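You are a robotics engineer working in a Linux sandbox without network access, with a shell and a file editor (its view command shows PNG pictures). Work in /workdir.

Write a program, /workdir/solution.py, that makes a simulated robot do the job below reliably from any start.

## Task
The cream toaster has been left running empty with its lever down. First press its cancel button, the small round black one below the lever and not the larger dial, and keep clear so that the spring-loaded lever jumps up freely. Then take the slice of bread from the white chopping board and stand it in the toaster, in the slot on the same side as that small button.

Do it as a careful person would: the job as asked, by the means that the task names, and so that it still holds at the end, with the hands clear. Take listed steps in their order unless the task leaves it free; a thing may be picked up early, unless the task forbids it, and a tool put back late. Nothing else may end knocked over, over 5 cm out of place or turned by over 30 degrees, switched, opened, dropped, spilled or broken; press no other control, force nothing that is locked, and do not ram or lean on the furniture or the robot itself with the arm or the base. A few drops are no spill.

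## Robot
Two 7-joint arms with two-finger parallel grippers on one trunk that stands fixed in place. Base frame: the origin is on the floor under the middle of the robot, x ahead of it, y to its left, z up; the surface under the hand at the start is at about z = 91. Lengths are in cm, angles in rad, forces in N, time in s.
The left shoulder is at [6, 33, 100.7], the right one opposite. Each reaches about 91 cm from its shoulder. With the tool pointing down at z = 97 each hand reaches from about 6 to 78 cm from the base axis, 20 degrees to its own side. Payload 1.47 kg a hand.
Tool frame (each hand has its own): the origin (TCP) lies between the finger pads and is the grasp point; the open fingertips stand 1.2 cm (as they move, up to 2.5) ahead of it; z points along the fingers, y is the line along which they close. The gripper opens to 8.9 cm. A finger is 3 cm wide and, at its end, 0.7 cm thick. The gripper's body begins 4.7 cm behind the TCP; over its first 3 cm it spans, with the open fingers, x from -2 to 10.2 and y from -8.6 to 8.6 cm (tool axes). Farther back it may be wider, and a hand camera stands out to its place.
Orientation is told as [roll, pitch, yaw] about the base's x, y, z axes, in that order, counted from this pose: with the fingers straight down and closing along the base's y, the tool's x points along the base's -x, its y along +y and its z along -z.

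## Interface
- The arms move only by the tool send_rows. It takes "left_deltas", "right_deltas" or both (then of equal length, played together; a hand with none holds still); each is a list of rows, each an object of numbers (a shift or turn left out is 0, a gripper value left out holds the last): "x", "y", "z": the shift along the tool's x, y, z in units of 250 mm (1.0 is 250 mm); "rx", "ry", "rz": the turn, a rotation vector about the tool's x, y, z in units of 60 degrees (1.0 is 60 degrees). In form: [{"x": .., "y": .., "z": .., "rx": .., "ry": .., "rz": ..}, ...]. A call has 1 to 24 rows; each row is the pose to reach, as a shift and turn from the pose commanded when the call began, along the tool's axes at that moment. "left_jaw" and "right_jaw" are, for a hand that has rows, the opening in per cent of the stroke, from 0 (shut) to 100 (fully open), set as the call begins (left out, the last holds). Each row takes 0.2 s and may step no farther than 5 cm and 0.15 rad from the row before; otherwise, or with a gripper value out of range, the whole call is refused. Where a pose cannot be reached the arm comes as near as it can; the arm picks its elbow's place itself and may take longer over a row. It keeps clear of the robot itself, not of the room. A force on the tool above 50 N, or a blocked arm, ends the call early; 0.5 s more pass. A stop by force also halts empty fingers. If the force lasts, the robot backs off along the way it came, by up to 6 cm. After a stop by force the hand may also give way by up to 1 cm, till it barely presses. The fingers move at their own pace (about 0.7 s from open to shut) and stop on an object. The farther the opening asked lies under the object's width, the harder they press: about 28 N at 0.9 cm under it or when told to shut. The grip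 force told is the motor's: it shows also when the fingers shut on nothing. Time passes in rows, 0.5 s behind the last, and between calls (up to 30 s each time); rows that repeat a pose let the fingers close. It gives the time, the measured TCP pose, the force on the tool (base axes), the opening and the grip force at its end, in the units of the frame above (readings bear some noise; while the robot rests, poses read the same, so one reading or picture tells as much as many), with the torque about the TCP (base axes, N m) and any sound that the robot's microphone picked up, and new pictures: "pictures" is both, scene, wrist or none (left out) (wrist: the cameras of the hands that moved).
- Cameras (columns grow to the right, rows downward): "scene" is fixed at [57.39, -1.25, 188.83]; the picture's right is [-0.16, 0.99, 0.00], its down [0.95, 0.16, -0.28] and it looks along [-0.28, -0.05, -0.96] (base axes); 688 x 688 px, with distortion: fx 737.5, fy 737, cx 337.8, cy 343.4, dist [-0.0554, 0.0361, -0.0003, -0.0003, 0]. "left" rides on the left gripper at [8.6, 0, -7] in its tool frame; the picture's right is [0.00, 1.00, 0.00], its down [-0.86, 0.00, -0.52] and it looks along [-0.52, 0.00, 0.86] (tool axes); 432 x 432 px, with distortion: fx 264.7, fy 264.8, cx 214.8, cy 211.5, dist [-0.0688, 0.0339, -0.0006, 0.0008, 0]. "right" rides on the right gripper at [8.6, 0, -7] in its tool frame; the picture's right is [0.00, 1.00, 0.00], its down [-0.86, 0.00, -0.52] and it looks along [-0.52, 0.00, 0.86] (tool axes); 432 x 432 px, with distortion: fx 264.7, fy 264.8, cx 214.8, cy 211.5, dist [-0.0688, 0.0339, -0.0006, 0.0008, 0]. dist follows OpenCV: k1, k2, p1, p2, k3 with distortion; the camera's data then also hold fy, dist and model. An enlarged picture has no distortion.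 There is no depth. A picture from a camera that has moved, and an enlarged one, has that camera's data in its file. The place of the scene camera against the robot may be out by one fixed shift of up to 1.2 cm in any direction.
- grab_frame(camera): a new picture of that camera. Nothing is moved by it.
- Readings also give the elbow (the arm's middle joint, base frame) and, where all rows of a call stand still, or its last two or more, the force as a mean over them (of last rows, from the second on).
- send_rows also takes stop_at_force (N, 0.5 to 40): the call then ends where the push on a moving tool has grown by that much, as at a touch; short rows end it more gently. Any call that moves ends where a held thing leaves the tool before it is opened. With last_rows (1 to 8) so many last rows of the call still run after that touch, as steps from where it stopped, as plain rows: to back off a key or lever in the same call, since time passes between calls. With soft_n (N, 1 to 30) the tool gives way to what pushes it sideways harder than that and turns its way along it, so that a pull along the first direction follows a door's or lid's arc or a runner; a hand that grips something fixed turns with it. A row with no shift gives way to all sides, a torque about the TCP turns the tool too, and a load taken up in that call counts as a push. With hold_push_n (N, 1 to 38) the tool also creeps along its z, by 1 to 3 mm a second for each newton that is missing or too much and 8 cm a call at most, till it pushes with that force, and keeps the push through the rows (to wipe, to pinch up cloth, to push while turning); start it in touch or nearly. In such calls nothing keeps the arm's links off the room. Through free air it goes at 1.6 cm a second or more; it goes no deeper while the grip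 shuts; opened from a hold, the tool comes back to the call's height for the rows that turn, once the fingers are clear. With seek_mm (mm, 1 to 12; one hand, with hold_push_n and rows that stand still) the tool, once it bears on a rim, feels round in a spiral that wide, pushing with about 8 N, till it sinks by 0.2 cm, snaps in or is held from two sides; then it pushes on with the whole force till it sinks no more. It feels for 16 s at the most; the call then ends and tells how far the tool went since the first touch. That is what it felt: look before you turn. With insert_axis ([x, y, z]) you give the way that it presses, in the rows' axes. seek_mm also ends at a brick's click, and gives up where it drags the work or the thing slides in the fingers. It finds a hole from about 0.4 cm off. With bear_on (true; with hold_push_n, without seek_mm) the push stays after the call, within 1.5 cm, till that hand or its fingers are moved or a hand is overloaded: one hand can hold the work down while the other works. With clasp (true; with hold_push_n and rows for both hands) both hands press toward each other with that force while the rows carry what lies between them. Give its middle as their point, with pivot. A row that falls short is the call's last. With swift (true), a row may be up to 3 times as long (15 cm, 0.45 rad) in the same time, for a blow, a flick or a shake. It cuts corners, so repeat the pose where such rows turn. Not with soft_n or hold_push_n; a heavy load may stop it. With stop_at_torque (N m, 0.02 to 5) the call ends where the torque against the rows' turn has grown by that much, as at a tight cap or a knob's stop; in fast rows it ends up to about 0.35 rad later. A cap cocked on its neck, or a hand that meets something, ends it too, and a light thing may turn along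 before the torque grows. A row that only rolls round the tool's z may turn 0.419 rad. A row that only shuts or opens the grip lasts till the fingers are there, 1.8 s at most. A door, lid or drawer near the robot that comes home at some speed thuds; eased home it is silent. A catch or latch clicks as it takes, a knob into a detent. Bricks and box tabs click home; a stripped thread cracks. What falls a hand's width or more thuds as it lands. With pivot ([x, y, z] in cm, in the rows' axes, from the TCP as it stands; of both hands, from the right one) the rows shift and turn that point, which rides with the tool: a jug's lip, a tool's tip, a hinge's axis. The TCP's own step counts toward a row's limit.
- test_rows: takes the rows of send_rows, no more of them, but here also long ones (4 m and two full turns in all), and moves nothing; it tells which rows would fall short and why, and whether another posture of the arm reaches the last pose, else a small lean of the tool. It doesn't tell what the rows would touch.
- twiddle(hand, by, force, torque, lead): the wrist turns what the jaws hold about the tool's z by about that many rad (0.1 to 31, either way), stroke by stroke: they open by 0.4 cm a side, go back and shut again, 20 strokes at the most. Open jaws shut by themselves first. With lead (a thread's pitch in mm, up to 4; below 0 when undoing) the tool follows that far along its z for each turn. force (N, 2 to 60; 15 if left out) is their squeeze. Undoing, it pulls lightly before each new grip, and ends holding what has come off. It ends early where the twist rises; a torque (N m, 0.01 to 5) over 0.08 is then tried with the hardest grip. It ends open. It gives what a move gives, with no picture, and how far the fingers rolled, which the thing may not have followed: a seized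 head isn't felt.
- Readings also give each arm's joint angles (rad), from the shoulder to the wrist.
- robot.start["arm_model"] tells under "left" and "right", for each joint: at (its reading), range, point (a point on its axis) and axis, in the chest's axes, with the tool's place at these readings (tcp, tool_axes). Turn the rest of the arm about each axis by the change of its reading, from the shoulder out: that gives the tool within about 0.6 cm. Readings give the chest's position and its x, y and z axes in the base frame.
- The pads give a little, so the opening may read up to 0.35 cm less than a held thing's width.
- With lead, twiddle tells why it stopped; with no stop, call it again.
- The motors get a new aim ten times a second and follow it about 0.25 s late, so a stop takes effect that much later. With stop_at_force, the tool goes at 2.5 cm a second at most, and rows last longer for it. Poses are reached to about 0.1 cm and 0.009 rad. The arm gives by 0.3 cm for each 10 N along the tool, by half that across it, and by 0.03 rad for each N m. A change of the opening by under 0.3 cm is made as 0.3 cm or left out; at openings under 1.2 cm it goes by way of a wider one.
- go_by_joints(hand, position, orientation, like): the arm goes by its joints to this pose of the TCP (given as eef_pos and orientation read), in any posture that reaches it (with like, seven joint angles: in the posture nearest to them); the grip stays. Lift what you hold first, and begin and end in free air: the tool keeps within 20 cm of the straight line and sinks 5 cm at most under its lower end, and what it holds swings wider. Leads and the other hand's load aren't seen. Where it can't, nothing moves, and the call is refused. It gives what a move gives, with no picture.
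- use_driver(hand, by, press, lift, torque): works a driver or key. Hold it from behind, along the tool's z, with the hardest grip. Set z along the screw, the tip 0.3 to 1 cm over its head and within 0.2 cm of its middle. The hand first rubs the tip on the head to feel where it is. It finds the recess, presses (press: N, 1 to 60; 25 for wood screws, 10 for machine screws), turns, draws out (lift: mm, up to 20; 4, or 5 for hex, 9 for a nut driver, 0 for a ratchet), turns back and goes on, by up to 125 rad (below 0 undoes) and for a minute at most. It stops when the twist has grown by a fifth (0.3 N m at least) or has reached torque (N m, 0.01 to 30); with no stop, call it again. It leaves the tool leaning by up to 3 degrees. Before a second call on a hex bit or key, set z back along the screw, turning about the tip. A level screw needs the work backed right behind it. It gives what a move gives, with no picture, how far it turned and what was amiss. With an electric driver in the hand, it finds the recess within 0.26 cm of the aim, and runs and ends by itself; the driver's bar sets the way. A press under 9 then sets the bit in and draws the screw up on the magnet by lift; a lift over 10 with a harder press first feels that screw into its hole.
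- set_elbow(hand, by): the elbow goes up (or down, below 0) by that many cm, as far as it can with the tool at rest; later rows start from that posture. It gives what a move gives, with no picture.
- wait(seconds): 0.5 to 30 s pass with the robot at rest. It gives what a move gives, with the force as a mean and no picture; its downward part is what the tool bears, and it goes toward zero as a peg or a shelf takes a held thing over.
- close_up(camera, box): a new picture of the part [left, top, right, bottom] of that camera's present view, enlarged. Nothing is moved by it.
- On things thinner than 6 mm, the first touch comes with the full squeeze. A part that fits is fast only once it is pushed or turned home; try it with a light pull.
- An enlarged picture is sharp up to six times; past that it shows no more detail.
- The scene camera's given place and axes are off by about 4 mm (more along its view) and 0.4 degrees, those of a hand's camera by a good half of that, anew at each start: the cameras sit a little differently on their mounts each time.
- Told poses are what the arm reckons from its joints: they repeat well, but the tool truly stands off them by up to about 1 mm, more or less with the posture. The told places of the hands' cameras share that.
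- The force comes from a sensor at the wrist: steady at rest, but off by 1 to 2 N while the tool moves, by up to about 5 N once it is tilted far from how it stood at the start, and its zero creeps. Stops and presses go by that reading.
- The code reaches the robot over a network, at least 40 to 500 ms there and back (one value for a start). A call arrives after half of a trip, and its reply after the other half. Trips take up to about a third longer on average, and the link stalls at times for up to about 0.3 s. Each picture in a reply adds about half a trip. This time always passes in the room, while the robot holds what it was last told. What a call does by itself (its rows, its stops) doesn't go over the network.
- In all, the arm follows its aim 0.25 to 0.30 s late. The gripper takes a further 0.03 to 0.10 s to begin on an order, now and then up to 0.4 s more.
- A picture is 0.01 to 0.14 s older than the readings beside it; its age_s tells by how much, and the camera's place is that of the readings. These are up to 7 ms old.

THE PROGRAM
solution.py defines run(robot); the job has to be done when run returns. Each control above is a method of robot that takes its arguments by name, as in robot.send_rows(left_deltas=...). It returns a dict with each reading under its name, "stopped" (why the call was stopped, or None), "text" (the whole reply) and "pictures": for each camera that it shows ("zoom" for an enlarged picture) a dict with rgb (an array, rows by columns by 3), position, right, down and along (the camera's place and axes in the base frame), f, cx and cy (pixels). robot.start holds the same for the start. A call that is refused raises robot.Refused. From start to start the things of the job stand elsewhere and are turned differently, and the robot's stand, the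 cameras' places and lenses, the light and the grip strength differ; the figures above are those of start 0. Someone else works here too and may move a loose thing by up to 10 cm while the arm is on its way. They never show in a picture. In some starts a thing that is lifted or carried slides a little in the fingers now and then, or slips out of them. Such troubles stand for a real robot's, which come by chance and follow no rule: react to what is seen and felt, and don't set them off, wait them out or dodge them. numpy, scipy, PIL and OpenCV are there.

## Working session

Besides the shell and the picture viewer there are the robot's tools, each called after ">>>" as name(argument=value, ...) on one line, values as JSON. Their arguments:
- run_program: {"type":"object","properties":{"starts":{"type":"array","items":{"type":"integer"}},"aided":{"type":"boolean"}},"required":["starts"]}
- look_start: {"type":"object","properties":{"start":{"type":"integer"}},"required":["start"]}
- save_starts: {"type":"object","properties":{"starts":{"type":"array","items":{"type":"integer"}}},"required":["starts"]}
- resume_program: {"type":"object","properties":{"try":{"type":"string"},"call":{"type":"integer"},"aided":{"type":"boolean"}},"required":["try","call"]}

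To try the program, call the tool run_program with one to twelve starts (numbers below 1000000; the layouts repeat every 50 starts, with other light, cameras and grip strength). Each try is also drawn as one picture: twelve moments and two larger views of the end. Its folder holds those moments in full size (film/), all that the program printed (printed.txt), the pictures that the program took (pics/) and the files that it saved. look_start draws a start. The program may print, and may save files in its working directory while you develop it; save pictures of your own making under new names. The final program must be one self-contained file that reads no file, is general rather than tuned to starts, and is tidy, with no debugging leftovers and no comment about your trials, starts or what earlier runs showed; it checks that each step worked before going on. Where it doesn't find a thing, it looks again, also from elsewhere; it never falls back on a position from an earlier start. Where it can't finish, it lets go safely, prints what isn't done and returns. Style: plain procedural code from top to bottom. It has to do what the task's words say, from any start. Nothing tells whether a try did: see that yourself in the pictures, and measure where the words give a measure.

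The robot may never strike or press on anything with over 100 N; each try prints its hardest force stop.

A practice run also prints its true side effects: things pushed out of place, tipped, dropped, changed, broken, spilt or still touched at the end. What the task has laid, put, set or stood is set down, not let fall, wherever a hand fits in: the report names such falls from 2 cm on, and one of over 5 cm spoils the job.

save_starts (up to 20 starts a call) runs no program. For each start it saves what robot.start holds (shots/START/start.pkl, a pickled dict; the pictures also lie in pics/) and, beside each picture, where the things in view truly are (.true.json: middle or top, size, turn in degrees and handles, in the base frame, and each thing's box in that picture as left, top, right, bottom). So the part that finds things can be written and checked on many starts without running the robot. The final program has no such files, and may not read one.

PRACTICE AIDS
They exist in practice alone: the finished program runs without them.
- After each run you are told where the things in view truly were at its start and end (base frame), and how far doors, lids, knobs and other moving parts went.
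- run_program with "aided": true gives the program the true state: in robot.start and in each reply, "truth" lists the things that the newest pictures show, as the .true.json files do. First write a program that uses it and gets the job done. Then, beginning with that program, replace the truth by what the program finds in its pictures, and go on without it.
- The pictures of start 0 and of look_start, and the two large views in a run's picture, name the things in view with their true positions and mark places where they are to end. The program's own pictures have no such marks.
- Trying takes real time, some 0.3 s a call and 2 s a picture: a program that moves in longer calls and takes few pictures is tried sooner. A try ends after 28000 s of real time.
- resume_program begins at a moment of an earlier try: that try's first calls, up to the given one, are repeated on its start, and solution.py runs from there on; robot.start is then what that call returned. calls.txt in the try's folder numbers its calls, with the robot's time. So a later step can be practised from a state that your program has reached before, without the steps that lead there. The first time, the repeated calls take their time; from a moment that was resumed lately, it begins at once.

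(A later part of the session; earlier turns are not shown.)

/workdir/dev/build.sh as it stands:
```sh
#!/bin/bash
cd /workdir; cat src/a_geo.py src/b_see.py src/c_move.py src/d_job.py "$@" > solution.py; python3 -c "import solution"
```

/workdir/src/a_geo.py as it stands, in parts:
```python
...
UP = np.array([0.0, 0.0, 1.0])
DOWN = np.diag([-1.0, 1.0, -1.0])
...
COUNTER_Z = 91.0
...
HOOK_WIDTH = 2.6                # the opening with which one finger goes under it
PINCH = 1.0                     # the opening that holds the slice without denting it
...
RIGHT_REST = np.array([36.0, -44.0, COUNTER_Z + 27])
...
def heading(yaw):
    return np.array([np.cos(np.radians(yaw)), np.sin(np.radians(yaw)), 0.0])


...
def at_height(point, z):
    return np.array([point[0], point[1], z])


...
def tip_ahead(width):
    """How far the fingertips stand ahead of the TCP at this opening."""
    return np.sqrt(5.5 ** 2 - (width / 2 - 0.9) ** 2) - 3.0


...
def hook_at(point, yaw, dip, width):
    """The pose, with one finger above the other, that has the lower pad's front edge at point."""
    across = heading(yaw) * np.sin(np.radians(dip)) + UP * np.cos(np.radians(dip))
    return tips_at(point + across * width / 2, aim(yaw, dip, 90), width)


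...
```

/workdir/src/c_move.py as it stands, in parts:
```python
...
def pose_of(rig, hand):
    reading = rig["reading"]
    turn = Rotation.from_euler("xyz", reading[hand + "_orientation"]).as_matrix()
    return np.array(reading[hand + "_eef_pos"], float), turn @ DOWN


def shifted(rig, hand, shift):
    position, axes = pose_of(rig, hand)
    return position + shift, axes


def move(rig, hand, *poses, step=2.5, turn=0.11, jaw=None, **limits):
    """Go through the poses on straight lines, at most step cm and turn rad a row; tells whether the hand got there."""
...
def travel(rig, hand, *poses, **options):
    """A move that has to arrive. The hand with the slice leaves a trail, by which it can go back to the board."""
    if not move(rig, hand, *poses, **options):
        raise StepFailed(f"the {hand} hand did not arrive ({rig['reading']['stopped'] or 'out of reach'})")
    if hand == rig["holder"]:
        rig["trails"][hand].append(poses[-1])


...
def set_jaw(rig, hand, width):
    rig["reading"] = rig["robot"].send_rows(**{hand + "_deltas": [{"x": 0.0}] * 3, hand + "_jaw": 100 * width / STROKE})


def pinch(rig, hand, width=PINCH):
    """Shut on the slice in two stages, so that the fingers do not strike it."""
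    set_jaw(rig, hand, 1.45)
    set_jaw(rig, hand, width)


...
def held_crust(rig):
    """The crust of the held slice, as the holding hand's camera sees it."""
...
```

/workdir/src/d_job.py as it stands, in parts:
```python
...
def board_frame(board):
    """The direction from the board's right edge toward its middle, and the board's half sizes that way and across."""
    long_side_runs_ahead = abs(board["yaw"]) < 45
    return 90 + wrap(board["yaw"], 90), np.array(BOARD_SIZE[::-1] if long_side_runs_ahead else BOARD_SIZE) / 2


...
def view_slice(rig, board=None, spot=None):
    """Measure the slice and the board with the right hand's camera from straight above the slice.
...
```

>>> run_program(starts=[1,4,19,20,30,38,39,36], aided=true)

```text
start 1: the program ran to its end; ended at 76 s after 34 calls; force stops 0; side effects: none; picture: runs/030_start1/film.png
truly, at the start (base frame, cm): toaster cancel button middle [44.5, 18.0, 94.8], slid to -0.0 (shut 0.0, open 0.2); slice of bread middle [39.6, -18.5, 92.6]; left toaster slot top [58.2, 17.8, 95.5], turned 0.0 degrees; toaster browning dial middle [44.2, 12.0, 94.8], turned to 100.0 degrees (shut 0.0, open 250.0); toaster middle [58.2, 15.0, 100.5], turned -90.0 degrees; toaster lever middle [55.1, 15.0, 96.1], slid to 7.52 (shut 0.0, open 7.6); chopping board middle [49.5, -18.5, 91.4], turned 87.0 degrees
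truly, at the end (base frame, cm): toaster cancel button middle [44.5, 18.0, 94.8], slid to -0.0 (shut 0.0, open 0.2); slice of bread middle [39.1, -31.5, 92.2]; left toaster slot top [58.2, 17.8, 95.5], turned 0.0 degrees; chopping board middle [49.5, -18.5, 91.4], turned 87.0 degrees; toaster browning dial middle [44.2, 12.0, 94.8], turned to 100.0 degrees (shut 0.0, open 250.0); toaster middle [58.2, 15.0, 100.5], turned -90.0 degrees; toaster lever middle [55.1, 15.0, 96.1], slid to 7.52 (shut 0.0, open 7.6)
truly, parts that move: toaster cancel button slides from 0 (shut) to 2 (open) mm: -0 at the start, -0 to -0 on the way, -0 at the end; toaster browning dial turns from 0 (shut) to 250 (open) degrees: 100 at the start, 100 to 100 on the way, 100 at the end; toaster lever slides from 0 (shut) to 76 (open) mm: 75.2 at the start, 75.2 to 75.2 on the way, 75.2 at the end
V5 half 4.9 h 0.53 push 1.2 1.2 w0.28 g6.3 | d0.79 g6.8 d0.83 g6.4 d0.49 g5.8 d0.34 g6.4 w0.23 
stop the slice does not lie on the board

start 4: the program ran to its end; ended at 64 s after 34 calls; force stops 0; side effects: none; picture: runs/030_start4/film.png
truly, at the start (base frame, cm): toaster cancel button middle [44.5, 18.0, 94.8], slid to -0.0 (shut 0.0, open 0.2); slice of bread middle [42.3, -18.5, 92.6]; left toaster slot top [58.2, 17.8, 95.5], turned 0.0 degrees; chopping board middle [52.2, -18.5, 91.4], turned 87.0 degrees; toaster browning dial middle [44.2, 12.0, 94.8], turned to 100.0 degrees (shut 0.0, open 250.0); toaster middle [58.2, 15.0, 100.5], turned -90.0 degrees; toaster lever middle [55.1, 15.0, 96.1], slid to 7.52 (shut 0.0, open 7.6)
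truly, at the end (base frame, cm): toaster cancel button middle [44.5, 18.0, 94.8], slid to -0.0 (shut 0.0, open 0.2); slice of bread middle [42.0, -30.7, 92.3]; left toaster slot top [58.2, 17.8, 95.5], turned 0.0 degrees; chopping board middle [52.2, -18.5, 91.4], turned 87.0 degrees; toaster browning dial middle [44.2, 12.0, 94.8], turned to 100.0 degrees (shut 0.0, open 250.0); toaster middle [58.2, 15.0, 100.5], turned -90.0 degrees; toaster lever middle [55.1, 15.0, 96.1], slid to 7.52 (shut 0.0, open 7.6)
truly, parts that move: toaster cancel button slides from 0 (shut) to 2 (open) mm: -0 at the start, -0 to -0 on the way, -0 at the end; toaster browning dial turns from 0 (shut) to 250 (open) degrees: 100 at the start, 100 to 100 on the way, 100 at the end; toaster lever slides from 0 (shut) to 76 (open) mm: 75.2 at the start, 75.2 to 75.2 on the way, 75.2 at the end
V0 half 4.8 h 0.75 push 0.4 0.8 w1.05 g0.9 | d0.94 g0.3 d0.92 g0.5 d0.71 g0.4 d0.66 g0.0 w0.99 
stop the slice does not lie on the board

start 19: the program ran to its end; ended at 69 s after 34 calls; force stops 0; side effects: none; picture: runs/030_start19/film.png
truly, at the start (base frame, cm): toaster cancel button middle [49.5, 13.0, 94.8], slid to -0.0 (shut 0.0, open 0.2); slice of bread middle [52.6, -17.4, 92.6]; toaster browning dial middle [49.2, 7.0, 94.8], turned to 100.0 degrees (shut 0.0, open 250.0); toaster middle [63.2, 10.0, 100.5], turned -90.0 degrees; toaster lever middle [60.1, 10.0, 96.1], slid to 7.52 (shut 0.0, open 7.6); chopping board middle [62.5, -17.4, 91.4], turned 87.0 degrees
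truly, at the end (base frame, cm): toaster cancel button middle [49.5, 13.0, 94.8], slid to -0.0 (shut 0.0, open 0.2); slice of bread middle [52.1, -29.6, 92.3]; chopping board middle [62.5, -17.4, 91.4], turned 87.0 degrees; toaster browning dial middle [49.2, 7.0, 94.8], turned to 100.0 degrees (shut 0.0, open 250.0); toaster middle [63.2, 10.0, 100.5], turned -90.0 degrees; toaster lever middle [60.1, 10.0, 96.1], slid to 7.52 (shut 0.0, open 7.6)
truly, parts that move: toaster cancel button slides from 0 (shut) to 2 (open) mm: -0 at the start, -0 to -0 on the way, -0 at the end; toaster browning dial turns from 0 (shut) to 250 (open) degrees: 100 at the start, 100 to 100 on the way, 100 at the end; toaster lever slides from 0 (shut) to 76 (open) mm: 75.2 at the start, 75.2 to 75.2 on the way, 75.2 at the end
V1 half 4.9 h 0.62 push 0.5 0.8 w0.8 g1.9 | d1.12 g1.2 d1.09 g1.0 d0.91 g1.0 d0.78 g1.2 w0.76 
stop the slice does not lie on the board

start 20: the program ran to its end; ended at 79 s after 41 calls; force stops 0; side effects: none; picture: runs/030_start20/film.png
truly, at the start (base frame, cm): toaster cancel button middle [49.5, 18.0, 94.8], slid to -0.0 (shut 0.0, open 0.2); slice of bread middle [39.9, -18.5, 92.6]; left toaster slot top [63.2, 17.8, 95.5], turned 0.0 degrees; toaster browning dial middle [49.2, 12.0, 94.8], turned to 100.0 degrees (shut 0.0, open 250.0); chopping board middle [49.8, -18.5, 91.4], turned 87.0 degrees; toaster lever middle [60.1, 15.0, 96.1], slid to 7.52 (shut 0.0, open 7.6); toaster middle [63.2, 15.0, 100.5], turned -90.0 degrees
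truly, at the end (base frame, cm): toaster cancel button middle [49.5, 18.0, 94.8], slid to -0.0 (shut 0.0, open 0.2); slice of bread middle [39.6, -30.7, 92.3]; left toaster slot top [63.2, 17.8, 95.5], turned 0.0 degrees; chopping board middle [49.8, -18.5, 91.4], turned 87.0 degrees; toaster browning dial middle [49.2, 12.0, 94.8], turned to 100.0 degrees (shut 0.0, open 250.0); toaster middle [63.2, 15.0, 100.5], turned -90.0 degrees; toaster lever middle [60.1, 15.0, 96.1], slid to 7.52 (shut 0.0, open 7.6); island chest top drawer middle [56.0, -11.6, 78.5], slid to 0.0 (shut 0.0, open 44.0)
truly, parts that move: toaster cancel button slides from 0 (shut) to 2 (open) mm: -0 at the start, -0 to -0 on the way, -0 at the end; toaster browning dial turns from 0 (shut) to 250 (open) degrees: 100 at the start, 100 to 100 on the way, 100 at the end; toaster lever slides from 0 (shut) to 76 (open) mm: 75.2 at the start, 75.2 to 75.2 on the way, 75.2 at the end; island chest top drawer slides from 0 (shut) to 440 (open) mm: 0 at the start, 0 to 0 on the way, 0 at the end
V0 half 4.9 h 0.73 push 0.5 0.8 w1.04 g0.6 | d1.11 g0.5 d0.98 g0.7 d0.63 g1.0 d0.53 g0.8 w1.0 
stop the slice does not lie on the board

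start 30: the program ran to its end; ended at 118 s after 61 calls; force stops 0; side effects: none; picture: runs/030_start30/film.png
truly, at the start (base frame, cm): toaster cancel button middle [44.5, 13.0, 94.8], slid to -0.0 (shut 0.0, open 0.2); slice of bread middle [51.4, -23.5, 92.6]; left toaster slot top [58.2, 12.8, 95.5], turned 0.0 degrees; toaster browning dial middle [44.2, 7.0, 94.8], turned to 100.0 degrees (shut 0.0, open 250.0); toaster lever middle [55.1, 10.0, 96.1], slid to 7.52 (shut 0.0, open 7.6); toaster middle [58.2, 10.0, 100.5], turned -90.0 degrees; chopping board middle [61.3, -23.5, 91.4], turned 87.0 degrees
truly, at the end (base frame, cm): toaster cancel button middle [44.5, 13.0, 94.8], slid to -0.0 (shut 0.0, open 0.2); slice of bread middle [51.2, -36.2, 92.3]; left toaster slot top [58.2, 12.8, 103.0], turned 0.0 degrees; chopping board middle [61.3, -23.5, 91.4], turned 87.0 degrees; toaster lever middle [55.1, 10.0, 103.6], slid to -0.0 (shut 0.0, open 7.6); toaster browning dial middle [44.1, 7.0, 94.8], turned to 100.0 degrees (shut 0.0, open 250.0); toaster middle [58.2, 10.0, 100.5], turned -90.0 degrees; island chest top drawer middle [51.0, -16.6, 78.5], slid to 0.0 (shut 0.0, open 44.0)
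truly, parts that move: toaster cancel button slides from 0 (shut) to 2 (open) mm: -0 at the start, -0 to -0 on the way, -0 at the end; toaster browning dial turns from 0 (shut) to 250 (open) degrees: 100 at the start, 100 to 100 on the way, 100 at the end; toaster lever slides from 0 (shut) to 76 (open) mm: 75.2 at the start, -0 to 75.2 on the way, -0 at the end; island chest top drawer slides from 0 (shut) to 440 (open) mm: 0 at the start, 0 to 0 on the way, 0 at the end
V0 half 4.8 h 0.73 push 0.4 0.8 w0.85 g1.4 | d1.03 g1.2 d1.00 g1.1 d-5.25 g0.1 d-8.46 g0.0 w0.99 MISS
V3 half 4.8 h 0.72 push 0.8 1.2 w0.44 g5.5 | d1.20 g4.6 d1.30 g5.4 d0.93 g4.1 d0.90 g4.4 w0.37 
stop the slice does not lie on the board

start 38: the program ran to its end; ended at 78 s after 34 calls; force stops 0; side effects: none; picture: runs/030_start38/film.png
truly, at the start (base frame, cm): toaster cancel button middle [44.5, 23.0, 94.8], slid to -0.0 (shut 0.0, open 0.2); slice of bread middle [32.5, -13.5, 92.6]; chopping board middle [42.4, -13.5, 91.4], turned 87.0 degrees; toaster browning dial middle [44.2, 17.0, 94.8], turned to 100.0 degrees (shut 0.0, open 250.0); toaster middle [58.2, 20.0, 100.5], turned -90.0 degrees; toaster lever middle [55.1, 20.0, 96.1], slid to 7.52 (shut 0.0, open 7.6)
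truly, at the end (base frame, cm): toaster cancel button middle [44.5, 23.0, 94.8], slid to -0.0 (shut 0.0, open 0.2); slice of bread middle [32.1, -26.8, 92.2]; chopping board middle [42.4, -13.5, 91.4], turned 87.0 degrees; toaster browning dial middle [44.2, 17.0, 94.8], turned to 100.0 degrees (shut 0.0, open 250.0); toaster middle [58.2, 20.0, 100.5], turned -90.0 degrees; toaster lever middle [55.1, 20.0, 96.1], slid to 7.52 (shut 0.0, open 7.6); island chest top drawer middle [51.0, -6.6, 78.5], slid to 0.0 (shut 0.0, open 44.0)
truly, parts that move: toaster cancel button slides from 0 (shut) to 2 (open) mm: -0 at the start, -0 to -0 on the way, -0 at the end; toaster browning dial turns from 0 (shut) to 250 (open) degrees: 100 at the start, 100 to 100 on the way, 100 at the end; toaster lever slides from 0 (shut) to 76 (open) mm: 75.2 at the start, 75.2 to 75.2 on the way, 75.2 at the end; island chest top drawer slides from 0 (shut) to 440 (open) mm: 0 at the start, 0 to 0 on the way, 0 at the end
V5 half 4.8 h 0.49 push 0.8 1.1 w0.68 g1.8 | d0.84 g1.0 d0.85 g0.9 d0.54 g1.4 d0.47 g1.0 w0.68 
stop the slice does not lie on the board

start 39: the program ran to its end; ended at 73 s after 34 calls; force stops 0; side effects: none; picture: runs/030_start39/film.png
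truly, at the start (base frame, cm): toaster cancel button middle [44.5, 18.0, 94.8], slid to -0.0 (shut 0.0, open 0.2); slice of bread middle [37.3, -18.5, 92.6]; left toaster slot top [58.2, 17.8, 95.5], turned 0.0 degrees; toaster browning dial middle [44.2, 12.0, 94.8], turned to 100.0 degrees (shut 0.0, open 250.0); chopping board middle [47.2, -18.5, 91.4], turned 87.0 degrees; toaster middle [58.2, 15.0, 100.5], turned -90.0 degrees; toaster lever middle [55.1, 15.0, 96.1], slid to 7.52 (shut 0.0, open 7.6)
truly, at the end (base frame, cm): toaster cancel button middle [44.5, 18.0, 94.8], slid to -0.0 (shut 0.0, open 0.2); slice of bread middle [37.0, -30.8, 92.3]; left toaster slot top [58.2, 17.8, 95.5], turned 0.0 degrees; chopping board middle [47.2, -18.5, 91.4], turned 87.0 degrees; toaster browning dial middle [44.2, 12.0, 94.8], turned to 100.0 degrees (shut 0.0, open 250.0); toaster middle [58.2, 15.0, 100.5], turned -90.0 degrees; toaster lever middle [55.1, 15.0, 96.1], slid to 7.52 (shut 0.0, open 7.6)
truly, parts that move: toaster cancel button slides from 0 (shut) to 2 (open) mm: -0 at the start, -0 to -0 on the way, -0 at the end; toaster browning dial turns from 0 (shut) to 250 (open) degrees: 100 at the start, 100 to 100 on the way, 100 at the end; toaster lever slides from 0 (shut) to 76 (open) mm: 75.2 at the start, 75.2 to 75.2 on the way, 75.2 at the end
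V2 half 4.9 h 0.78 push 1.0 1.4 w0.92 g1.4 | d1.02 g0.5 d1.02 g1.0 d0.82 g0.6 d0.76 g0.7 w0.92 
stop the slice does not lie on the board

start 36: the program crashed; ended at 68 s after 37 calls; force stops 0; side effects: bread slice1 on the floor; bread slice1 was dropped, not set down; picture: runs/030_start36/film.png
truly, at the start (base frame, cm): toaster cancel button middle [49.5, 18.0, 94.8], slid to -0.0 (shut 0.0, open 0.2); slice of bread middle [52.6, -23.5, 92.6]; left toaster slot top [63.2, 17.8, 95.5], turned 0.0 degrees; toaster browning dial middle [49.2, 12.0, 94.8], turned to 100.0 degrees (shut 0.0, open 250.0); toaster middle [63.2, 15.0, 100.5], turned -90.0 degrees; toaster lever middle [60.1, 15.0, 96.1], slid to 7.52 (shut 0.0, open 7.6)
truly, at the end (base frame, cm): toaster cancel button middle [49.5, 18.0, 94.8], slid to -0.0 (shut 0.0, open 0.2); slice of bread middle [57.3, -46.2, 0.7]; left toaster slot top [63.2, 17.8, 95.5], turned 0.0 degrees; toaster browning dial middle [49.2, 12.0, 94.8], turned to 100.0 degrees (shut 0.0, open 250.0); toaster middle [63.2, 15.0, 100.5], turned -90.0 degrees; toaster lever middle [60.1, 15.0, 96.1], slid to 7.52 (shut 0.0, open 7.6); chopping board middle [62.5, -23.5, 91.4], turned 87.0 degrees
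truly, parts that move: toaster cancel button slides from 0 (shut) to 2 (open) mm: -0 at the start, -0 to -0 on the way, -0 at the end; toaster browning dial turns from 0 (shut) to 250 (open) degrees: 100 at the start, 100 to 100 on the way, 100 at the end; toaster lever slides from 0 (shut) to 76 (open) mm: 75.2 at the start, 75.2 to 75.2 on the way, 75.2 at the end
V3 half 5.0 h 0.39 push 0.9 1.3 w0.84 g0.8 | d1.21 g1.3 d1.21 g0.7 d0.95 g0.9 d0.99 g0.9 w0.84 
Traceback (most recent call last):
  File "solution.py", line 754, in run
    bread, board = draw_to_edge(rig)
                   ~~~~~~~~~~~~^^^^^
  File "solution.py", line 541, in draw_to_edge
    bread, board = view_slice(rig)
                   ~~~~~~~~~~^^^^^
  File "solution.py", line 507, in view_slice
    swing(rig, "right", slice_view(spot, board), RIGHT_POSTURE)
    ~~~~~^^^^^^^^^^^^^^^^^^^^^^^^^^^^^^^^^^^^^^^^^^^^^^^^^^^^^^
  File "solution.py", line 389, in swing
    rig["reading"] = rig["robot"].go_by_joints(
                     ~~~~~~~~~~~~~~~~~~~~~~~~~^
Refused: it found no way there; nothing moved
```

```bash
cd /workdir; cat > dev/f3.py <<'EOF'


def run(robot):
    rig = {"robot": robot, "reading": robot.start, "camera_error": {"right": 0.0}, "holder": None, "trails": {}}
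    for x in (1.0, 0.9, 0.85, 0.8, 0.7, 0.6):
        line = f"ask {x}:"
        for k in range(3):
            set_jaw(rig, "right", 2.6)
            set_jaw(rig, "right", 1.45); a = rig["reading"]["right_width"]
            set_jaw(rig, "right", x); r = rig["reading"]
            line += f"  {a} -> {r['right_width']} g{r['right_gripper_force']}"
        print(line)
EOF
dev/build.sh dev/f3.py && echo ok; grep -h -A1 "set_jaw.* w1\.[345]" runs/02[2-9]_*/log.txt | grep set_jaw | grep -v " w1\.[2345]" | sed -E 's/.* (left|right) .* w([0-9.]+) g([0-9.]+).*/\1 \2 \3/' | sort | awk '{printf "%s %s %s; ", substr($1,1,1), $2, $3}'
```

```text
ok
l 0.84 2.2; l 0.87 2.9; l 0.88 3.1; l 0.9 3.3; l 0.92 2.7; l 0.92 2.9; l 0.92 3.1; l 0.92 3.2; l 0.95 2.4; l 0.95 2.9; l 0.95 2.9; l 0.96 2.4; l 0.96 2.6; l 0.96 2.7; l 0.96 2.8; l 0.97 2.3; l 0.97 3.0; l 0.99 3.3; l 1.01 2.2; l 1.04 1.2; l 1.04 1.4; l 1.04 1.4; l 1.04 1.9; l 1.04 2.0; l 1.04 2.1; l 1.04 2.1; l 1.04 2.2; l 1.04 2.2; l 1.08 1.2; l 1.08 1.3; l 1.08 1.5; l 1.08 1.5; l 1.08 1.5; l 1.08 1.6; l 1.08 1.7; l 1.08 1.9; l 1.08 2.0; l 1.08 2.3; l 1.08 2.4; l 1.09 1.4; l 1.09 1.5; l 1.09 1.5; l 1.09 1.5; l 1.12 1.1; l 1.12 1.9; l 1.13 1.6; l 1.13 1.7; r 0.6 2.0; r 0.6 2.6; r 0.64 2.9; r 0.65 2.3; r 0.78 1.4; r 0.79 1.5; r 0.8 1.8; r 0.8 1.8; r 0.81 1.8; r 0.81 2.1; r 0.81 2.4; r 0.81 2.5; r 0.82 1.5; r 0.82 1.5; r 0.84 1.9; r 0.86 1.2; r 0.87 1.7; r 0.88 1.6; r 0.92 1.1; r 0.92 1.1; r 0.92 1.3; r 0.92 1.4; r 0.93 1.1; r 0.95 0.6; r 0.95 0.7; r 0.95 0.9; r 0.95 1.0; r 0.95 1.0; r 0.95 1.2; r 0.95 1.3; r 0.96 1.1; r 0.96 1.1; r 0.96 1.3; r 0.96 1.3; r 0.96 1.5; r 0.97 0.8; r 0.97 0.9; r 0.97 1.2; r 0.97 1.4; r 0.99 0.2; r 0.99 0.5; r 0.99 0.6; r 0.99 0.6; r 0.99 1.1; r 0.99 1.2; r 0.99 1.3; r 0.99 1.3; r 1.0 0.7; r 1.0 0.9; r 1.0 1.1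; r 1.0 1.1; r 1.01 0.7; r 1.01 0.8; r 1.01 0.8; r 1.01 1.0; r 1.01 1.1; r 1.01 1.3; r 1.03 0.9; r 1.04 0.4; r 1.04 0.7; r 1.04 0.9; r 1.04 1.0; r 1.05 0.0; r 1.05 1.1; 
```

>>> run_program(starts=[1,30,36], aided=true)

```text
start 1: the program ran to its end; ended at 97 s after 54 calls; force stops 0; side effects: none; picture: runs/031_start1/film.png
truly, at the start (base frame, cm): toaster cancel button middle [44.5, 18.0, 94.8], slid to -0.0 (shut 0.0, open 0.2); slice of bread middle [39.6, -18.5, 92.6]; left toaster slot top [58.2, 17.8, 95.5], turned 0.0 degrees; toaster browning dial middle [44.2, 12.0, 94.8], turned to 100.0 degrees (shut 0.0, open 250.0); toaster middle [58.2, 15.0, 100.5], turned -90.0 degrees; toaster lever middle [55.1, 15.0, 96.1], slid to 7.52 (shut 0.0, open 7.6); chopping board middle [49.5, -18.5, 91.4], turned 87.0 degrees
truly, at the end (base frame, cm): toaster cancel button middle [44.5, 18.0, 94.8], slid to -0.0 (shut 0.0, open 0.2); slice of bread middle [39.6, -18.5, 92.6]; left toaster slot top [58.2, 17.8, 103.0], turned 0.0 degrees; toaster lever middle [55.1, 15.0, 103.6], slid to -0.0 (shut 0.0, open 7.6); toaster browning dial middle [44.1, 12.0, 94.8], turned to 100.0 degrees (shut 0.0, open 250.0); toaster middle [58.2, 15.0, 100.5], turned -90.0 degrees; chopping board middle [49.5, -18.5, 91.4], turned 87.0 degrees
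truly, parts that move: toaster cancel button slides from 0 (shut) to 2 (open) mm: -0 at the start, -0 to -0 on the way, -0 at the end; toaster browning dial turns from 0 (shut) to 250 (open) degrees: 100 at the start, 100 to 100 on the way, 100 at the end; toaster lever slides from 0 (shut) to 76 (open) mm: 75.2 at the start, -0 to 75.2 on the way, -0 at the end
ask 1.0:  1.47 -> 0.97 g0.0  1.45 -> 0.92 g0.1  1.4 -> 0.99 g0.0
ask 0.9:  1.4 -> 0.85 g0.0  1.45 -> 0.92 g0.0  1.4 -> 0.81 g0.0
ask 0.85:  1.4 -> 0.85 g0.1  1.45 -> 0.87 g0.0  1.4 -> 0.81 g0.0
ask 0.8:  1.4 -> 0.81 g0.2  1.4 -> 0.85 g0.0  1.45 -> 0.71 g0.0
ask 0.7:  1.4 -> 0.6 g0.0  1.4 -> 0.64 g0.1  1.45 -> 0.69 g0.0
ask 0.6:  1.47 -> 0.55 g0.0  1.47 -> 0.53 g0.1  1.45 -> 0.69 g0.1

start 30: the program ran to its end; ended at 83 s after 54 calls; force stops 0; side effects: none; picture: runs/031_start30/film.png
truly, at the start (base frame, cm): toaster cancel button middle [44.5, 13.0, 94.8], slid to -0.0 (shut 0.0, open 0.2); slice of bread middle [51.4, -23.5, 92.6]; left toaster slot top [58.2, 12.8, 95.5], turned 0.0 degrees; toaster browning dial middle [44.2, 7.0, 94.8], turned to 100.0 degrees (shut 0.0, open 250.0); toaster lever middle [55.1, 10.0, 96.1], slid to 7.52 (shut 0.0, open 7.6); toaster middle [58.2, 10.0, 100.5], turned -90.0 degrees; chopping board middle [61.3, -23.5, 91.4], turned 87.0 degrees
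truly, at the end (base frame, cm): toaster cancel button middle [44.5, 13.0, 94.8], slid to -0.0 (shut 0.0, open 0.2); slice of bread middle [51.4, -23.5, 92.6]; left toaster slot top [58.2, 12.8, 95.5], turned 0.0 degrees; toaster browning dial middle [44.2, 7.0, 94.8], turned to 100.0 degrees (shut 0.0, open 250.0); toaster lever middle [55.1, 10.0, 96.1], slid to 7.52 (shut 0.0, open 7.6); toaster middle [58.2, 10.0, 100.5], turned -90.0 degrees; chopping board middle [61.3, -23.5, 91.4], turned 87.0 degrees
truly, parts that move: toaster cancel button slides from 0 (shut) to 2 (open) mm: -0 at the start, -0 to -0 on the way, -0 at the end; toaster browning dial turns from 0 (shut) to 250 (open) degrees: 100 at the start, 100 to 100 on the way, 100 at the end; toaster lever slides from 0 (shut) to 76 (open) mm: 75.2 at the start, 75.2 to 75.2 on the way, 75.2 at the end
ask 1.0:  1.5 -> 0.99 g0.1  1.5 -> 0.99 g0.1  1.5 -> 0.95 g0.1
ask 0.9:  1.5 -> 0.95 g0.1  1.43 -> 0.92 g0.0  1.39 -> 0.85 g0.0
ask 0.85:  1.43 -> 0.88 g0.1  1.5 -> 0.75 g0.0  1.43 -> 0.92 g0.1
ask 0.8:  1.39 -> 0.85 g0.1  1.43 -> 0.85 g0.0  1.43 -> 0.71 g0.0
ask 0.7:  1.39 -> 0.65 g0.0  1.43 -> 0.65 g0.0  1.43 -> 0.71 g0.1
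ask 0.6:  1.43 -> 0.65 g0.0  1.43 -> 0.51 g0.0  1.43 -> 0.68 g0.1

start 36: the program ran to its end; ended at 76 s after 54 calls; force stops 0; side effects: none; picture: runs/031_start36/film.png
truly, at the start (base frame, cm): toaster cancel button middle [49.5, 18.0, 94.8], slid to -0.0 (shut 0.0, open 0.2); slice of bread middle [52.6, -23.5, 92.6]; left toaster slot top [63.2, 17.8, 95.5], turned 0.0 degrees; toaster browning dial middle [49.2, 12.0, 94.8], turned to 100.0 degrees (shut 0.0, open 250.0); toaster middle [63.2, 15.0, 100.5], turned -90.0 degrees; toaster lever middle [60.1, 15.0, 96.1], slid to 7.52 (shut 0.0, open 7.6)
truly, at the end (base frame, cm): toaster cancel button middle [49.5, 18.0, 94.8], slid to -0.0 (shut 0.0, open 0.2); slice of bread middle [52.6, -23.5, 92.6]; left toaster slot top [63.2, 17.8, 95.5], turned 0.0 degrees; toaster browning dial middle [49.2, 12.0, 94.8], turned to 100.0 degrees (shut 0.0, open 250.0); toaster middle [63.2, 15.0, 100.5], turned -90.0 degrees; toaster lever middle [60.1, 15.0, 96.1], slid to 7.52 (shut 0.0, open 7.6)
truly, parts that move: toaster cancel button slides from 0 (shut) to 2 (open) mm: -0 at the start, -0 to -0 on the way, -0 at the end; toaster browning dial turns from 0 (shut) to 250 (open) degrees: 100 at the start, 100 to 100 on the way, 100 at the end; toaster lever slides from 0 (shut) to 76 (open) mm: 75.2 at the start, 75.2 to 75.2 on the way, 75.2 at the end
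ask 1.0:  1.49 -> 0.96 g0.1  1.43 -> 0.93 g0.1  1.4 -> 0.99 g0.0
ask 0.9:  1.4 -> 0.84 g0.1  1.43 -> 0.87 g0.0  1.49 -> 0.96 g0.0
ask 0.85:  1.43 -> 0.93 g0.1  1.4 -> 0.84 g0.1  1.43 -> 0.87 g0.1
ask 0.8:  1.49 -> 0.78 g0.0  1.49 -> 0.78 g0.1  1.43 -> 0.68 g0.1
ask 0.7:  1.4 -> 0.59 g0.0  1.4 -> 0.59 g0.0  1.4 -> 0.65 g0.1
ask 0.6:  1.43 -> 0.47 g0.0  1.4 -> 0.59 g0.0  1.4 -> 0.59 g0.0
```

```bash
cd /workdir; cat > dev/f4.py <<'EOF'


def run(robot):
    rig = {"robot": robot, "reading": robot.start, "camera_error": {"right": 0.0}, "holder": None, "trails": {}}
    travel(rig, "right", (RIGHT_REST, DOWN), step=4.0)
    bread, board = view_slice(rig)
    yaw, half = board_frame(board); inward = heading(yaw)
    spot = at_height(board["centre"] - inward * (half[0] + 1.5) - heading(yaw - 90) * 8, COUNTER_Z)
    print("spot", spot)
    for width in (2.6, 3.6, 1.9):
        for dip in (31, 34, 37, 40, 45):
            travel(rig, "right", hook_at(spot + UP * 3, yaw, dip, width), jaw=width)
            if move(rig, "right", hook_at(spot + UP * 1.3, yaw, dip, width), step=0.5, stop_at_force=4):
                move(rig, "right", hook_at(spot - UP * 0.3, yaw, dip, width), step=0.1, stop_at_force=2)
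            r = rig["reading"]
            print(width, dip, "h %.2f" % (pose_of(rig, "right")[0] - hook_at(spot, yaw, dip, width)[0])[2], r["right_contact_force"], r["right_torque"], r["right_width"], bool(r["stopped"]))
            travel(rig, "right", hook_at(spot + UP * 3, yaw, dip, width))
EOF
dev/build.sh dev/f4.py && echo ok
```

```text
ok
```

>>> run_program(starts=[1,36], aided=true)

```text
start 1: the program ran to its end; ended at 129 s after 66 calls; force stops 0; side effects: none; picture: runs/032_start1/film.png
truly, at the start (base frame, cm): toaster cancel button middle [44.5, 18.0, 94.8], slid to -0.0 (shut 0.0, open 0.2); slice of bread middle [39.6, -18.5, 92.6]; left toaster slot top [58.2, 17.8, 95.5], turned 0.0 degrees; toaster browning dial middle [44.2, 12.0, 94.8], turned to 100.0 degrees (shut 0.0, open 250.0); toaster middle [58.2, 15.0, 100.5], turned -90.0 degrees; toaster lever middle [55.1, 15.0, 96.1], slid to 7.52 (shut 0.0, open 7.6); chopping board middle [49.5, -18.5, 91.4], turned 87.0 degrees
truly, at the end (base frame, cm): toaster cancel button middle [44.5, 18.0, 94.8], slid to -0.0 (shut 0.0, open 0.2); slice of bread middle [39.6, -18.5, 92.6]; left toaster slot top [58.2, 17.8, 103.0], turned 0.0 degrees; chopping board middle [49.5, -18.5, 91.4], turned 87.0 degrees; toaster lever middle [55.1, 15.0, 103.6], slid to -0.0 (shut 0.0, open 7.6); toaster browning dial middle [44.1, 12.0, 94.8], turned to 100.0 degrees (shut 0.0, open 250.0); island chest top drawer middle [51.0, -11.6, 78.5], slid to 0.0 (shut 0.0, open 44.0); toaster middle [58.2, 15.0, 100.5], turned -90.0 degrees; island chest second drawer middle [51.0, -11.6, 65.5], slid to 0.0 (shut 0.0, open 44.0)
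truly, parts that move: toaster cancel button slides from 0 (shut) to 2 (open) mm: -0 at the start, -0 to -0 on the way, -0 at the end; toaster browning dial turns from 0 (shut) to 250 (open) degrees: 100 at the start, 100 to 100 on the way, 100 at the end; toaster lever slides from 0 (shut) to 76 (open) mm: 75.2 at the start, -0 to 75.2 on the way, -0 at the end; island chest top drawer slides from 0 (shut) to 440 (open) mm: 0 at the start, 0 to 0 on the way, 0 at the end; island chest second drawer slides from 0 (shut) to 440 (open) mm: 0 at the start, 0 to 0 on the way, 0 at the end
spot [ 41.12828552 -32.02470817  91.        ]
2.6 31 h 0.81 [-0.1, 0.0, 0.5] [0.01, -0.02, 0.0] 2.55 True
2.6 34 h 0.72 [-0.3, 0.0, 0.5] [0.04, -0.04, -0.01] 2.55 True
2.6 37 h 0.68 [-0.1, 0.1, 0.6] [0.01, -0.02, 0.0] 2.55 True
2.6 40 h 0.58 [-0.3, -0.1, 0.7] [0.03, -0.04, 0.0] 2.55 True
2.6 45 h 0.43 [-0.1, 0.2, 0.8] [-0.03, -0.03, -0.01] 2.55 True
3.6 31 h 0.83 [-0.2, 0.0, 0.4] [0.01, -0.03, 0.01] 3.56 True
3.6 34 h 0.72 [-0.2, 0.2, 0.7] [-0.01, -0.05, -0.02] 3.56 True
3.6 37 h 0.66 [-0.3, 0.3, 0.8] [-0.04, -0.05, -0.03] 3.56 True
3.6 40 h 0.59 [-0.2, 0.2, 1.0] [-0.01, -0.04, -0.01] 3.56 True
3.6 45 h 0.46 [0.1, 0.0, 0.9] [0.0, -0.04, 0.0] 3.56 True
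1.9 31 h 0.80 [-0.2, 0.3, 0.7] [0.0, -0.04, -0.03] 1.84 True
1.9 34 h 0.73 [-0.3, 0.0, 0.6] [0.03, -0.04, -0.01] 1.89 True
1.9 37 h 0.66 [-0.1, 0.3, 1.1] [0.04, -0.04, -0.02] 1.84 True
1.9 40 h 0.59 [-0.7, -0.1, 0.3] [0.01, -0.05, -0.04] 1.89 True
1.9 45 h 0.45 [-0.5, 0.2, 0.5] [0.01, -0.06, -0.04] 1.89 True

start 36: the program ran to its end; ended at 133 s after 66 calls; force stops 0; side effects: none; picture: runs/032_start36/film.png
truly, at the start (base frame, cm): toaster cancel button middle [49.5, 18.0, 94.8], slid to -0.0 (shut 0.0, open 0.2); slice of bread middle [52.6, -23.5, 92.6]; left toaster slot top [63.2, 17.8, 95.5], turned 0.0 degrees; toaster browning dial middle [49.2, 12.0, 94.8], turned to 100.0 degrees (shut 0.0, open 250.0); toaster middle [63.2, 15.0, 100.5], turned -90.0 degrees; toaster lever middle [60.1, 15.0, 96.1], slid to 7.52 (shut 0.0, open 7.6)
truly, at the end (base frame, cm): toaster cancel button middle [49.5, 18.0, 94.8], slid to -0.0 (shut 0.0, open 0.2); slice of bread middle [52.6, -23.5, 92.6]; left toaster slot top [63.2, 17.8, 103.0], turned 0.0 degrees; chopping board middle [62.5, -23.5, 91.4], turned 87.0 degrees; island chest top drawer middle [56.0, -11.6, 78.5], slid to 0.0 (shut 0.0, open 44.0); toaster lever middle [60.1, 15.0, 103.6], slid to -0.0 (shut 0.0, open 7.6); toaster browning dial middle [49.1, 12.0, 94.8], turned to 100.0 degrees (shut 0.0, open 250.0); toaster middle [63.2, 15.0, 100.5], turned -90.0 degrees; island chest second drawer middle [56.0, -11.6, 65.5], slid to 0.0 (shut 0.0, open 44.0)
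truly, parts that move: toaster cancel button slides from 0 (shut) to 2 (open) mm: -0 at the start, -0 to -0 on the way, -0 at the end; toaster browning dial turns from 0 (shut) to 250 (open) degrees: 100 at the start, 100 to 100 on the way, 100 at the end; toaster lever slides from 0 (shut) to 76 (open) mm: 75.2 at the start, -0 to 75.2 on the way, -0 at the end; island chest top drawer slides from 0 (shut) to 440 (open) mm: 0 at the start, 0 to 0 on the way, 0 at the end; island chest second drawer slides from 0 (shut) to 440 (open) mm: 0 at the start, 0 to 0 on the way, 0 at the end
spot [ 53.94849217 -37.17595867  91.        ]
2.6 31 h -0.27 [0.3, 1.3, -0.5] [-0.04, 0.1, 0.0] 2.57 False
2.6 34 h -0.26 [0.1, 1.5, -0.8] [-0.04, 0.08, -0.03] 2.57 False
2.6 37 h -0.27 [-0.1, 1.4, -0.6] [-0.05, 0.06, -0.04] 2.57 False
2.6 40 h -0.29 [0.4, 1.2, -0.8] [-0.03, 0.09, 0.01] 2.57 False
2.6 45 h -0.27 [0.2, 0.8, -0.5] [-0.03, 0.07, -0.01] 2.57 False
3.6 31 h -0.28 [0.2, 1.4, -0.6] [-0.04, 0.09, -0.01] 3.56 False
3.6 34 h -0.30 [0.4, 1.4, -0.6] [-0.05, 0.1, 0.02] 3.56 False
3.6 37 h -0.33 [0.3, 0.9, -0.5] [-0.02, 0.08, 0.0] 3.56 False
3.6 40 h -0.26 [0.5, 1.2, -1.0] [0.0, 0.11, 0.03] 3.56 False
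3.6 45 h -0.33 [0.2, 0.9, -0.7] [-0.02, 0.07, 0.01] 3.56 False
1.9 31 h -0.27 [0.4, 1.3, -0.5] [-0.04, 0.1, 0.01] 1.89 False
1.9 34 h -0.25 [0.3, 1.1, -0.5] [-0.03, 0.09, 0.0] 1.89 False
1.9 37 h -0.33 [0.3, 0.9, -0.7] [0.0, 0.09, 0.01] 1.89 False
1.9 40 h -0.29 [0.1, 0.9, -0.6] [-0.02, 0.08, -0.01] 1.89 False
1.9 45 h -0.29 [0.1, 1.0, -0.7] [-0.03, 0.06, -0.02] 1.89 False
```

```bash
cd /workdir; cat > dev/f5.py <<'EOF'


import pickle
PW, ADV = 1.0, 1.2
ARC = ((1, 0.3, 34), (2, 0.6, 34), (3.5, 1.8, 44.5), (5, 3, 55), (7, 5.5, 72), (9, 8, 90), (12, 9, 90))
def _bread(rig):
    for t in rig["reading"].get("truth") or []:
        if t["name"] == "slice of bread": return np.array(t["centre"], float)
    return np.full(3, np.nan)

def run(robot):
    rig = {"robot": robot, "reading": robot.start, "camera_error": {"right": 0.0}, "holder": None, "trails": {}}
    yaw, dip, width = 90 - 2.66, 34, HOOK_WIDTH
    inward = heading(yaw)
    edge = np.array([40.74, -32.15, COUNTER_Z])
    outside = edge - inward * 0.7
    def snap(tag):
        r = rig["reading"]; p, ax = pose_of(rig, "right"); tips = p + ax[:, 2] * tip_ahead(PINCH)
        print(tag, "tips", np.round(tips, 2), "bread", _bread(rig), "w", r["right_width"], "g", r["right_gripper_force"], r["right_contact_force"])
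        cv2.imwrite(f"s_{tag}.png", robot.close_up(camera="right", box=[110, 150, 330, 370])["pictures"]["zoom"]["rgb"][..., ::-1])
    travel(rig, "right", hook_at(edge - inward * 1.5 + UP * 5, yaw, dip, width), jaw=width)
    if move(rig, "right", hook_at(outside + UP * 1.2, yaw, dip, width), step=0.5, stop_at_force=4):
        move(rig, "right", hook_at(outside + UP * 0.45, yaw, dip, width), step=0.1, stop_at_force=2)
    height = (pose_of(rig, "right")[0] - hook_at(outside, yaw, dip, width)[0])[2]
    under = edge + inward * ADV + UP * np.clip(height, 0.68, 0.8)
    move(rig, "right", hook_at(under, yaw, dip, width), step=0.4)
    snap("0hook")
    pinch(rig, "right", PW)
    snap("1pinch")
    tip = pose_of(rig, "right")[0] - hook_at(np.zeros(3), yaw, dip, PINCH)[0]
    for k, (up, over, tilt) in enumerate(ARC):
        travel(rig, "right", hook_at(tip + UP * up + inward * over, yaw, tilt, PINCH), step=0.9, turn=0.08)
        snap(f"{k + 2}arc")
EOF
dev/build.sh dev/f5.py && echo ok
```

```text
ok
```

>>> resume_program(try="029_start1", call=90, aided=true)

```text
start 1: the program ran to its end; ended at 229 s after 22 calls; force stops 0; side effects: none; picture: runs/033_start1/film.png
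truly, at the start (base frame, cm): toaster cancel button middle [44.5, 18.0, 94.8], slid to -0.0 (shut 0.0, open 0.2); slice of bread middle [39.6, -18.5, 92.6]; left toaster slot top [58.2, 17.8, 95.5], turned 0.0 degrees; toaster browning dial middle [44.2, 12.0, 94.8], turned to 100.0 degrees (shut 0.0, open 250.0); toaster middle [58.2, 15.0, 100.5], turned -90.0 degrees; toaster lever middle [55.1, 15.0, 96.1], slid to 7.52 (shut 0.0, open 7.6); chopping board middle [49.5, -18.5, 91.4], turned 87.0 degrees
truly, at the end (base frame, cm): toaster cancel button middle [44.5, 18.0, 94.8], slid to -0.0 (shut 0.0, open 0.2); slice of bread middle [38.7, -25.6, 92.6]; left toaster slot top [58.2, 17.8, 103.0], turned 0.0 degrees; chopping board middle [49.5, -18.5, 91.4], turned 87.0 degrees; toaster lever middle [55.1, 15.0, 103.6], slid to -0.0 (shut 0.0, open 7.6); toaster browning dial middle [44.2, 12.0, 94.8], turned to 100.0 degrees (shut 0.0, open 250.0); toaster middle [58.2, 15.0, 100.5], turned -90.0 degrees
truly, parts that move: toaster cancel button slides from 0 (shut) to 2 (open) mm: -0 at the start, -0 to 0.4 on the way, -0 at the end; toaster browning dial turns from 0 (shut) to 250 (open) degrees: 100 at the start, 100 to 100 on the way, 100 at the end; toaster lever slides from 0 (shut) to 76 (open) mm: 75.2 at the start, -0 to 75.2 on the way, -0 at the end
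0hook tips [ 40.76 -30.17  92.83] bread [ 39.5 -27.   92.6] w 2.6 g 0.1 [0.0, -0.4, 0.4]
1pinch tips [ 40.79 -30.2   92.81] bread [ 39.4 -26.7  92.6] w 0.99 g 0.4 [-0.3, -0.1, 0.3]
2arc tips [ 40.83 -29.92  93.79] bread [ 39.4 -26.5  92.8] w 0.99 g 0.0 [-0.4, 0.1, -0.2]
3arc tips [ 40.76 -29.58  94.82] bread [ 39.4 -26.4  93.1] w 0.99 g 0.2 [-0.4, -0.3, -0.3]
4arc tips [ 40.91 -28.33  96.26] bread [ 39.5 -25.7  93.7] w 0.99 g 0.0 [-0.6, -0.2, -0.1]
5arc tips [ 40.85 -27.09  97.67] bread [ 39.5 -25.1  94.3] w 0.99 g 0.2 [-0.1, -0.2, -0.1]
6arc tips [ 41.02 -24.47  99.56] bread [ 39.6 -23.8  95.6] w 0.99 g 0.3 [-0.4, -0.6, -0.2]
7arc tips [ 41.14 -22.06 101.4 ] bread [ 39.6 -22.4  96.5] w 0.99 g 0.1 [-0.3, -0.4, 0.1]
8arc tips [ 41.24 -20.95 104.32] bread [ 40.1 -20.7  97.9] w 0.99 g 0.1 [-0.3, -0.4, 0.3]
```

```bash
cd /workdir; ls runs/033_start1; python3 -c "
import cv2,glob,numpy as np
fs=sorted(glob.glob('runs/033_start1/s_*.png'))
im=[cv2.resize(cv2.imread(f),(400,400)) for f in fs]
while len(im)%3: im.append(im[0]*0)
cv2.imwrite('pics/stages.png',np.vstack([np.hstack(im[i:i+3]) for i in range(0,len(im),3)]))
"
```

```text
calls.txt
film
film.png
pics
printed.txt
s_0hook.png
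s_1pinch.png
s_2arc.png
s_3arc.png
s_4arc.png
s_5arc.png
s_6arc.png
s_7arc.png
s_8arc.png
solution.py
```

View /workdir/pics/stages.png

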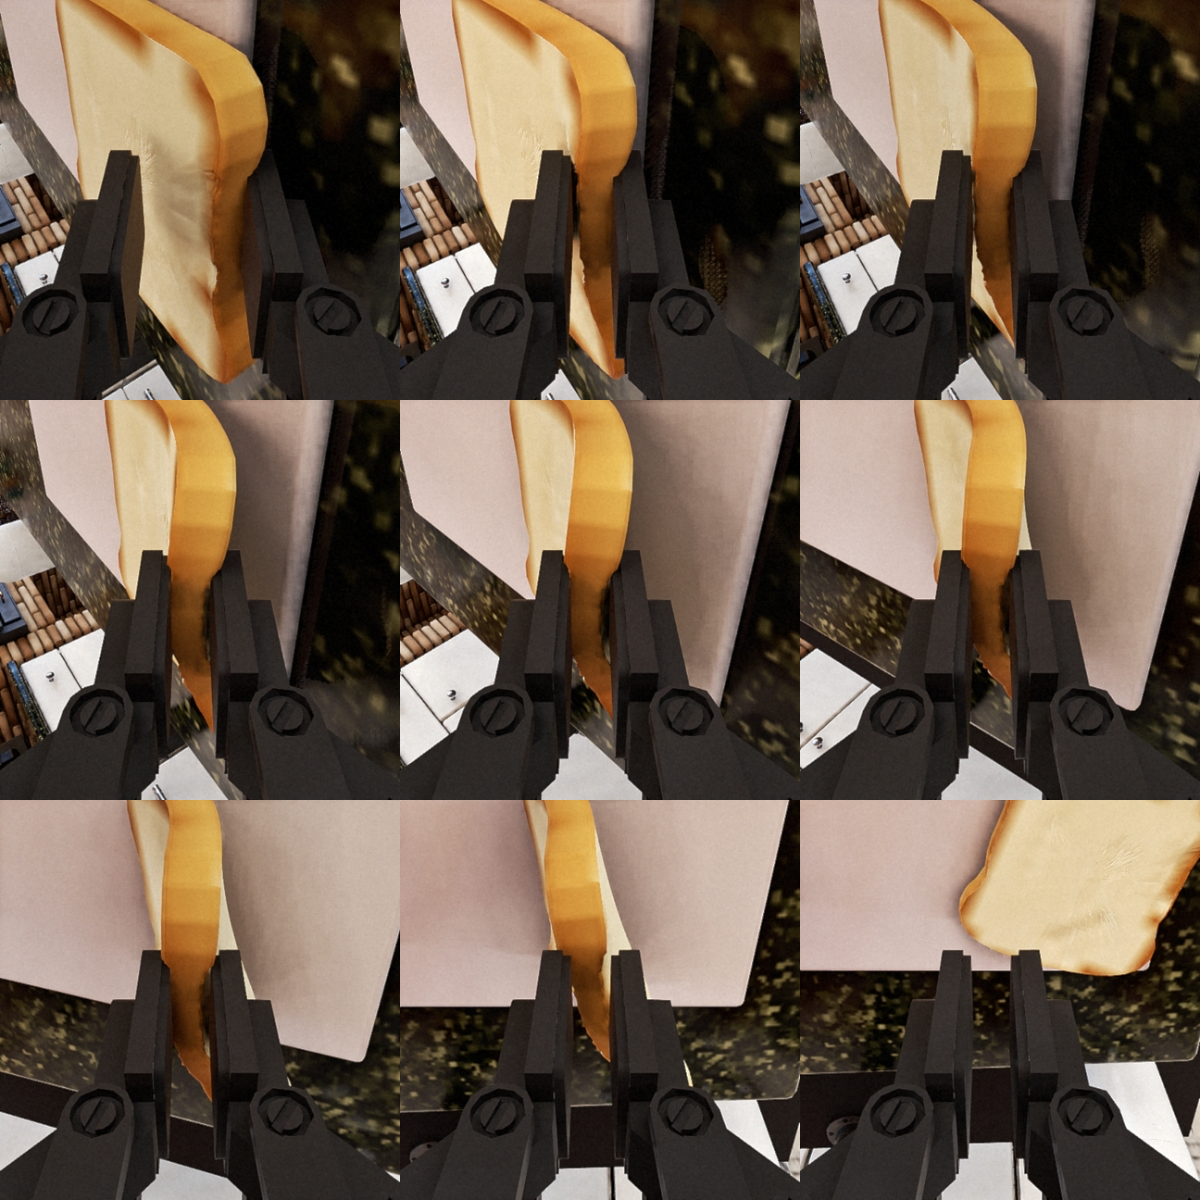

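```bash
cd /workdir; python3 - <<'EOF'
s=open('dev/f5.py').read()
s=s.replace("ARC = ((1, 0.3, 34), (2, 0.6, 34), (3.5, 1.8, 44.5), (5, 3, 55), (7, 5.5, 72), (9, 8, 90), (12, 9, 90))","ARC = ((2, 0.6, 34), (5, 3, 55), (7, 5.5, 72), (8, 7.5, 90))")
s=s.replace('''    snap("0hook")\n''','').replace('''    snap("1pinch")\n''','')
s+='''    set_jaw(rig, "right", 2.2)
    snap("6open")
    travel(rig, "right", shifted(rig, "right", -UP * 0.9), step=0.5)
    snap("7down")
    pinch(rig, "right")
    snap("8pinch")
    travel(rig, "right", shifted(rig, "right", UP * 4), step=0.9)
    snap("9up")
    rig["holder"] = "right"
    c = held_crust(rig); print(len(c) * .06, np.round(c[::15], 2))
'''
open('dev/f6.py','w').write(s)
EOF
dev/build.sh dev/f6.py && echo ok
cat > dev/stages.py <<'EOF'
import cv2,glob,numpy as np,sys
fs=sorted(glob.glob('/workdir/runs/%s/s_*.png'%sys.argv[1]))
im=[cv2.resize(cv2.imread(f),(300,300)) for f in fs]
while len(im)%4: im.append(im[0]*0)
cv2.imwrite('/workdir/pics/stages.png',np.vstack([np.hstack(im[i:i+4]) for i in range(0,len(im),4)]))
EOF
```

```text
ok
```

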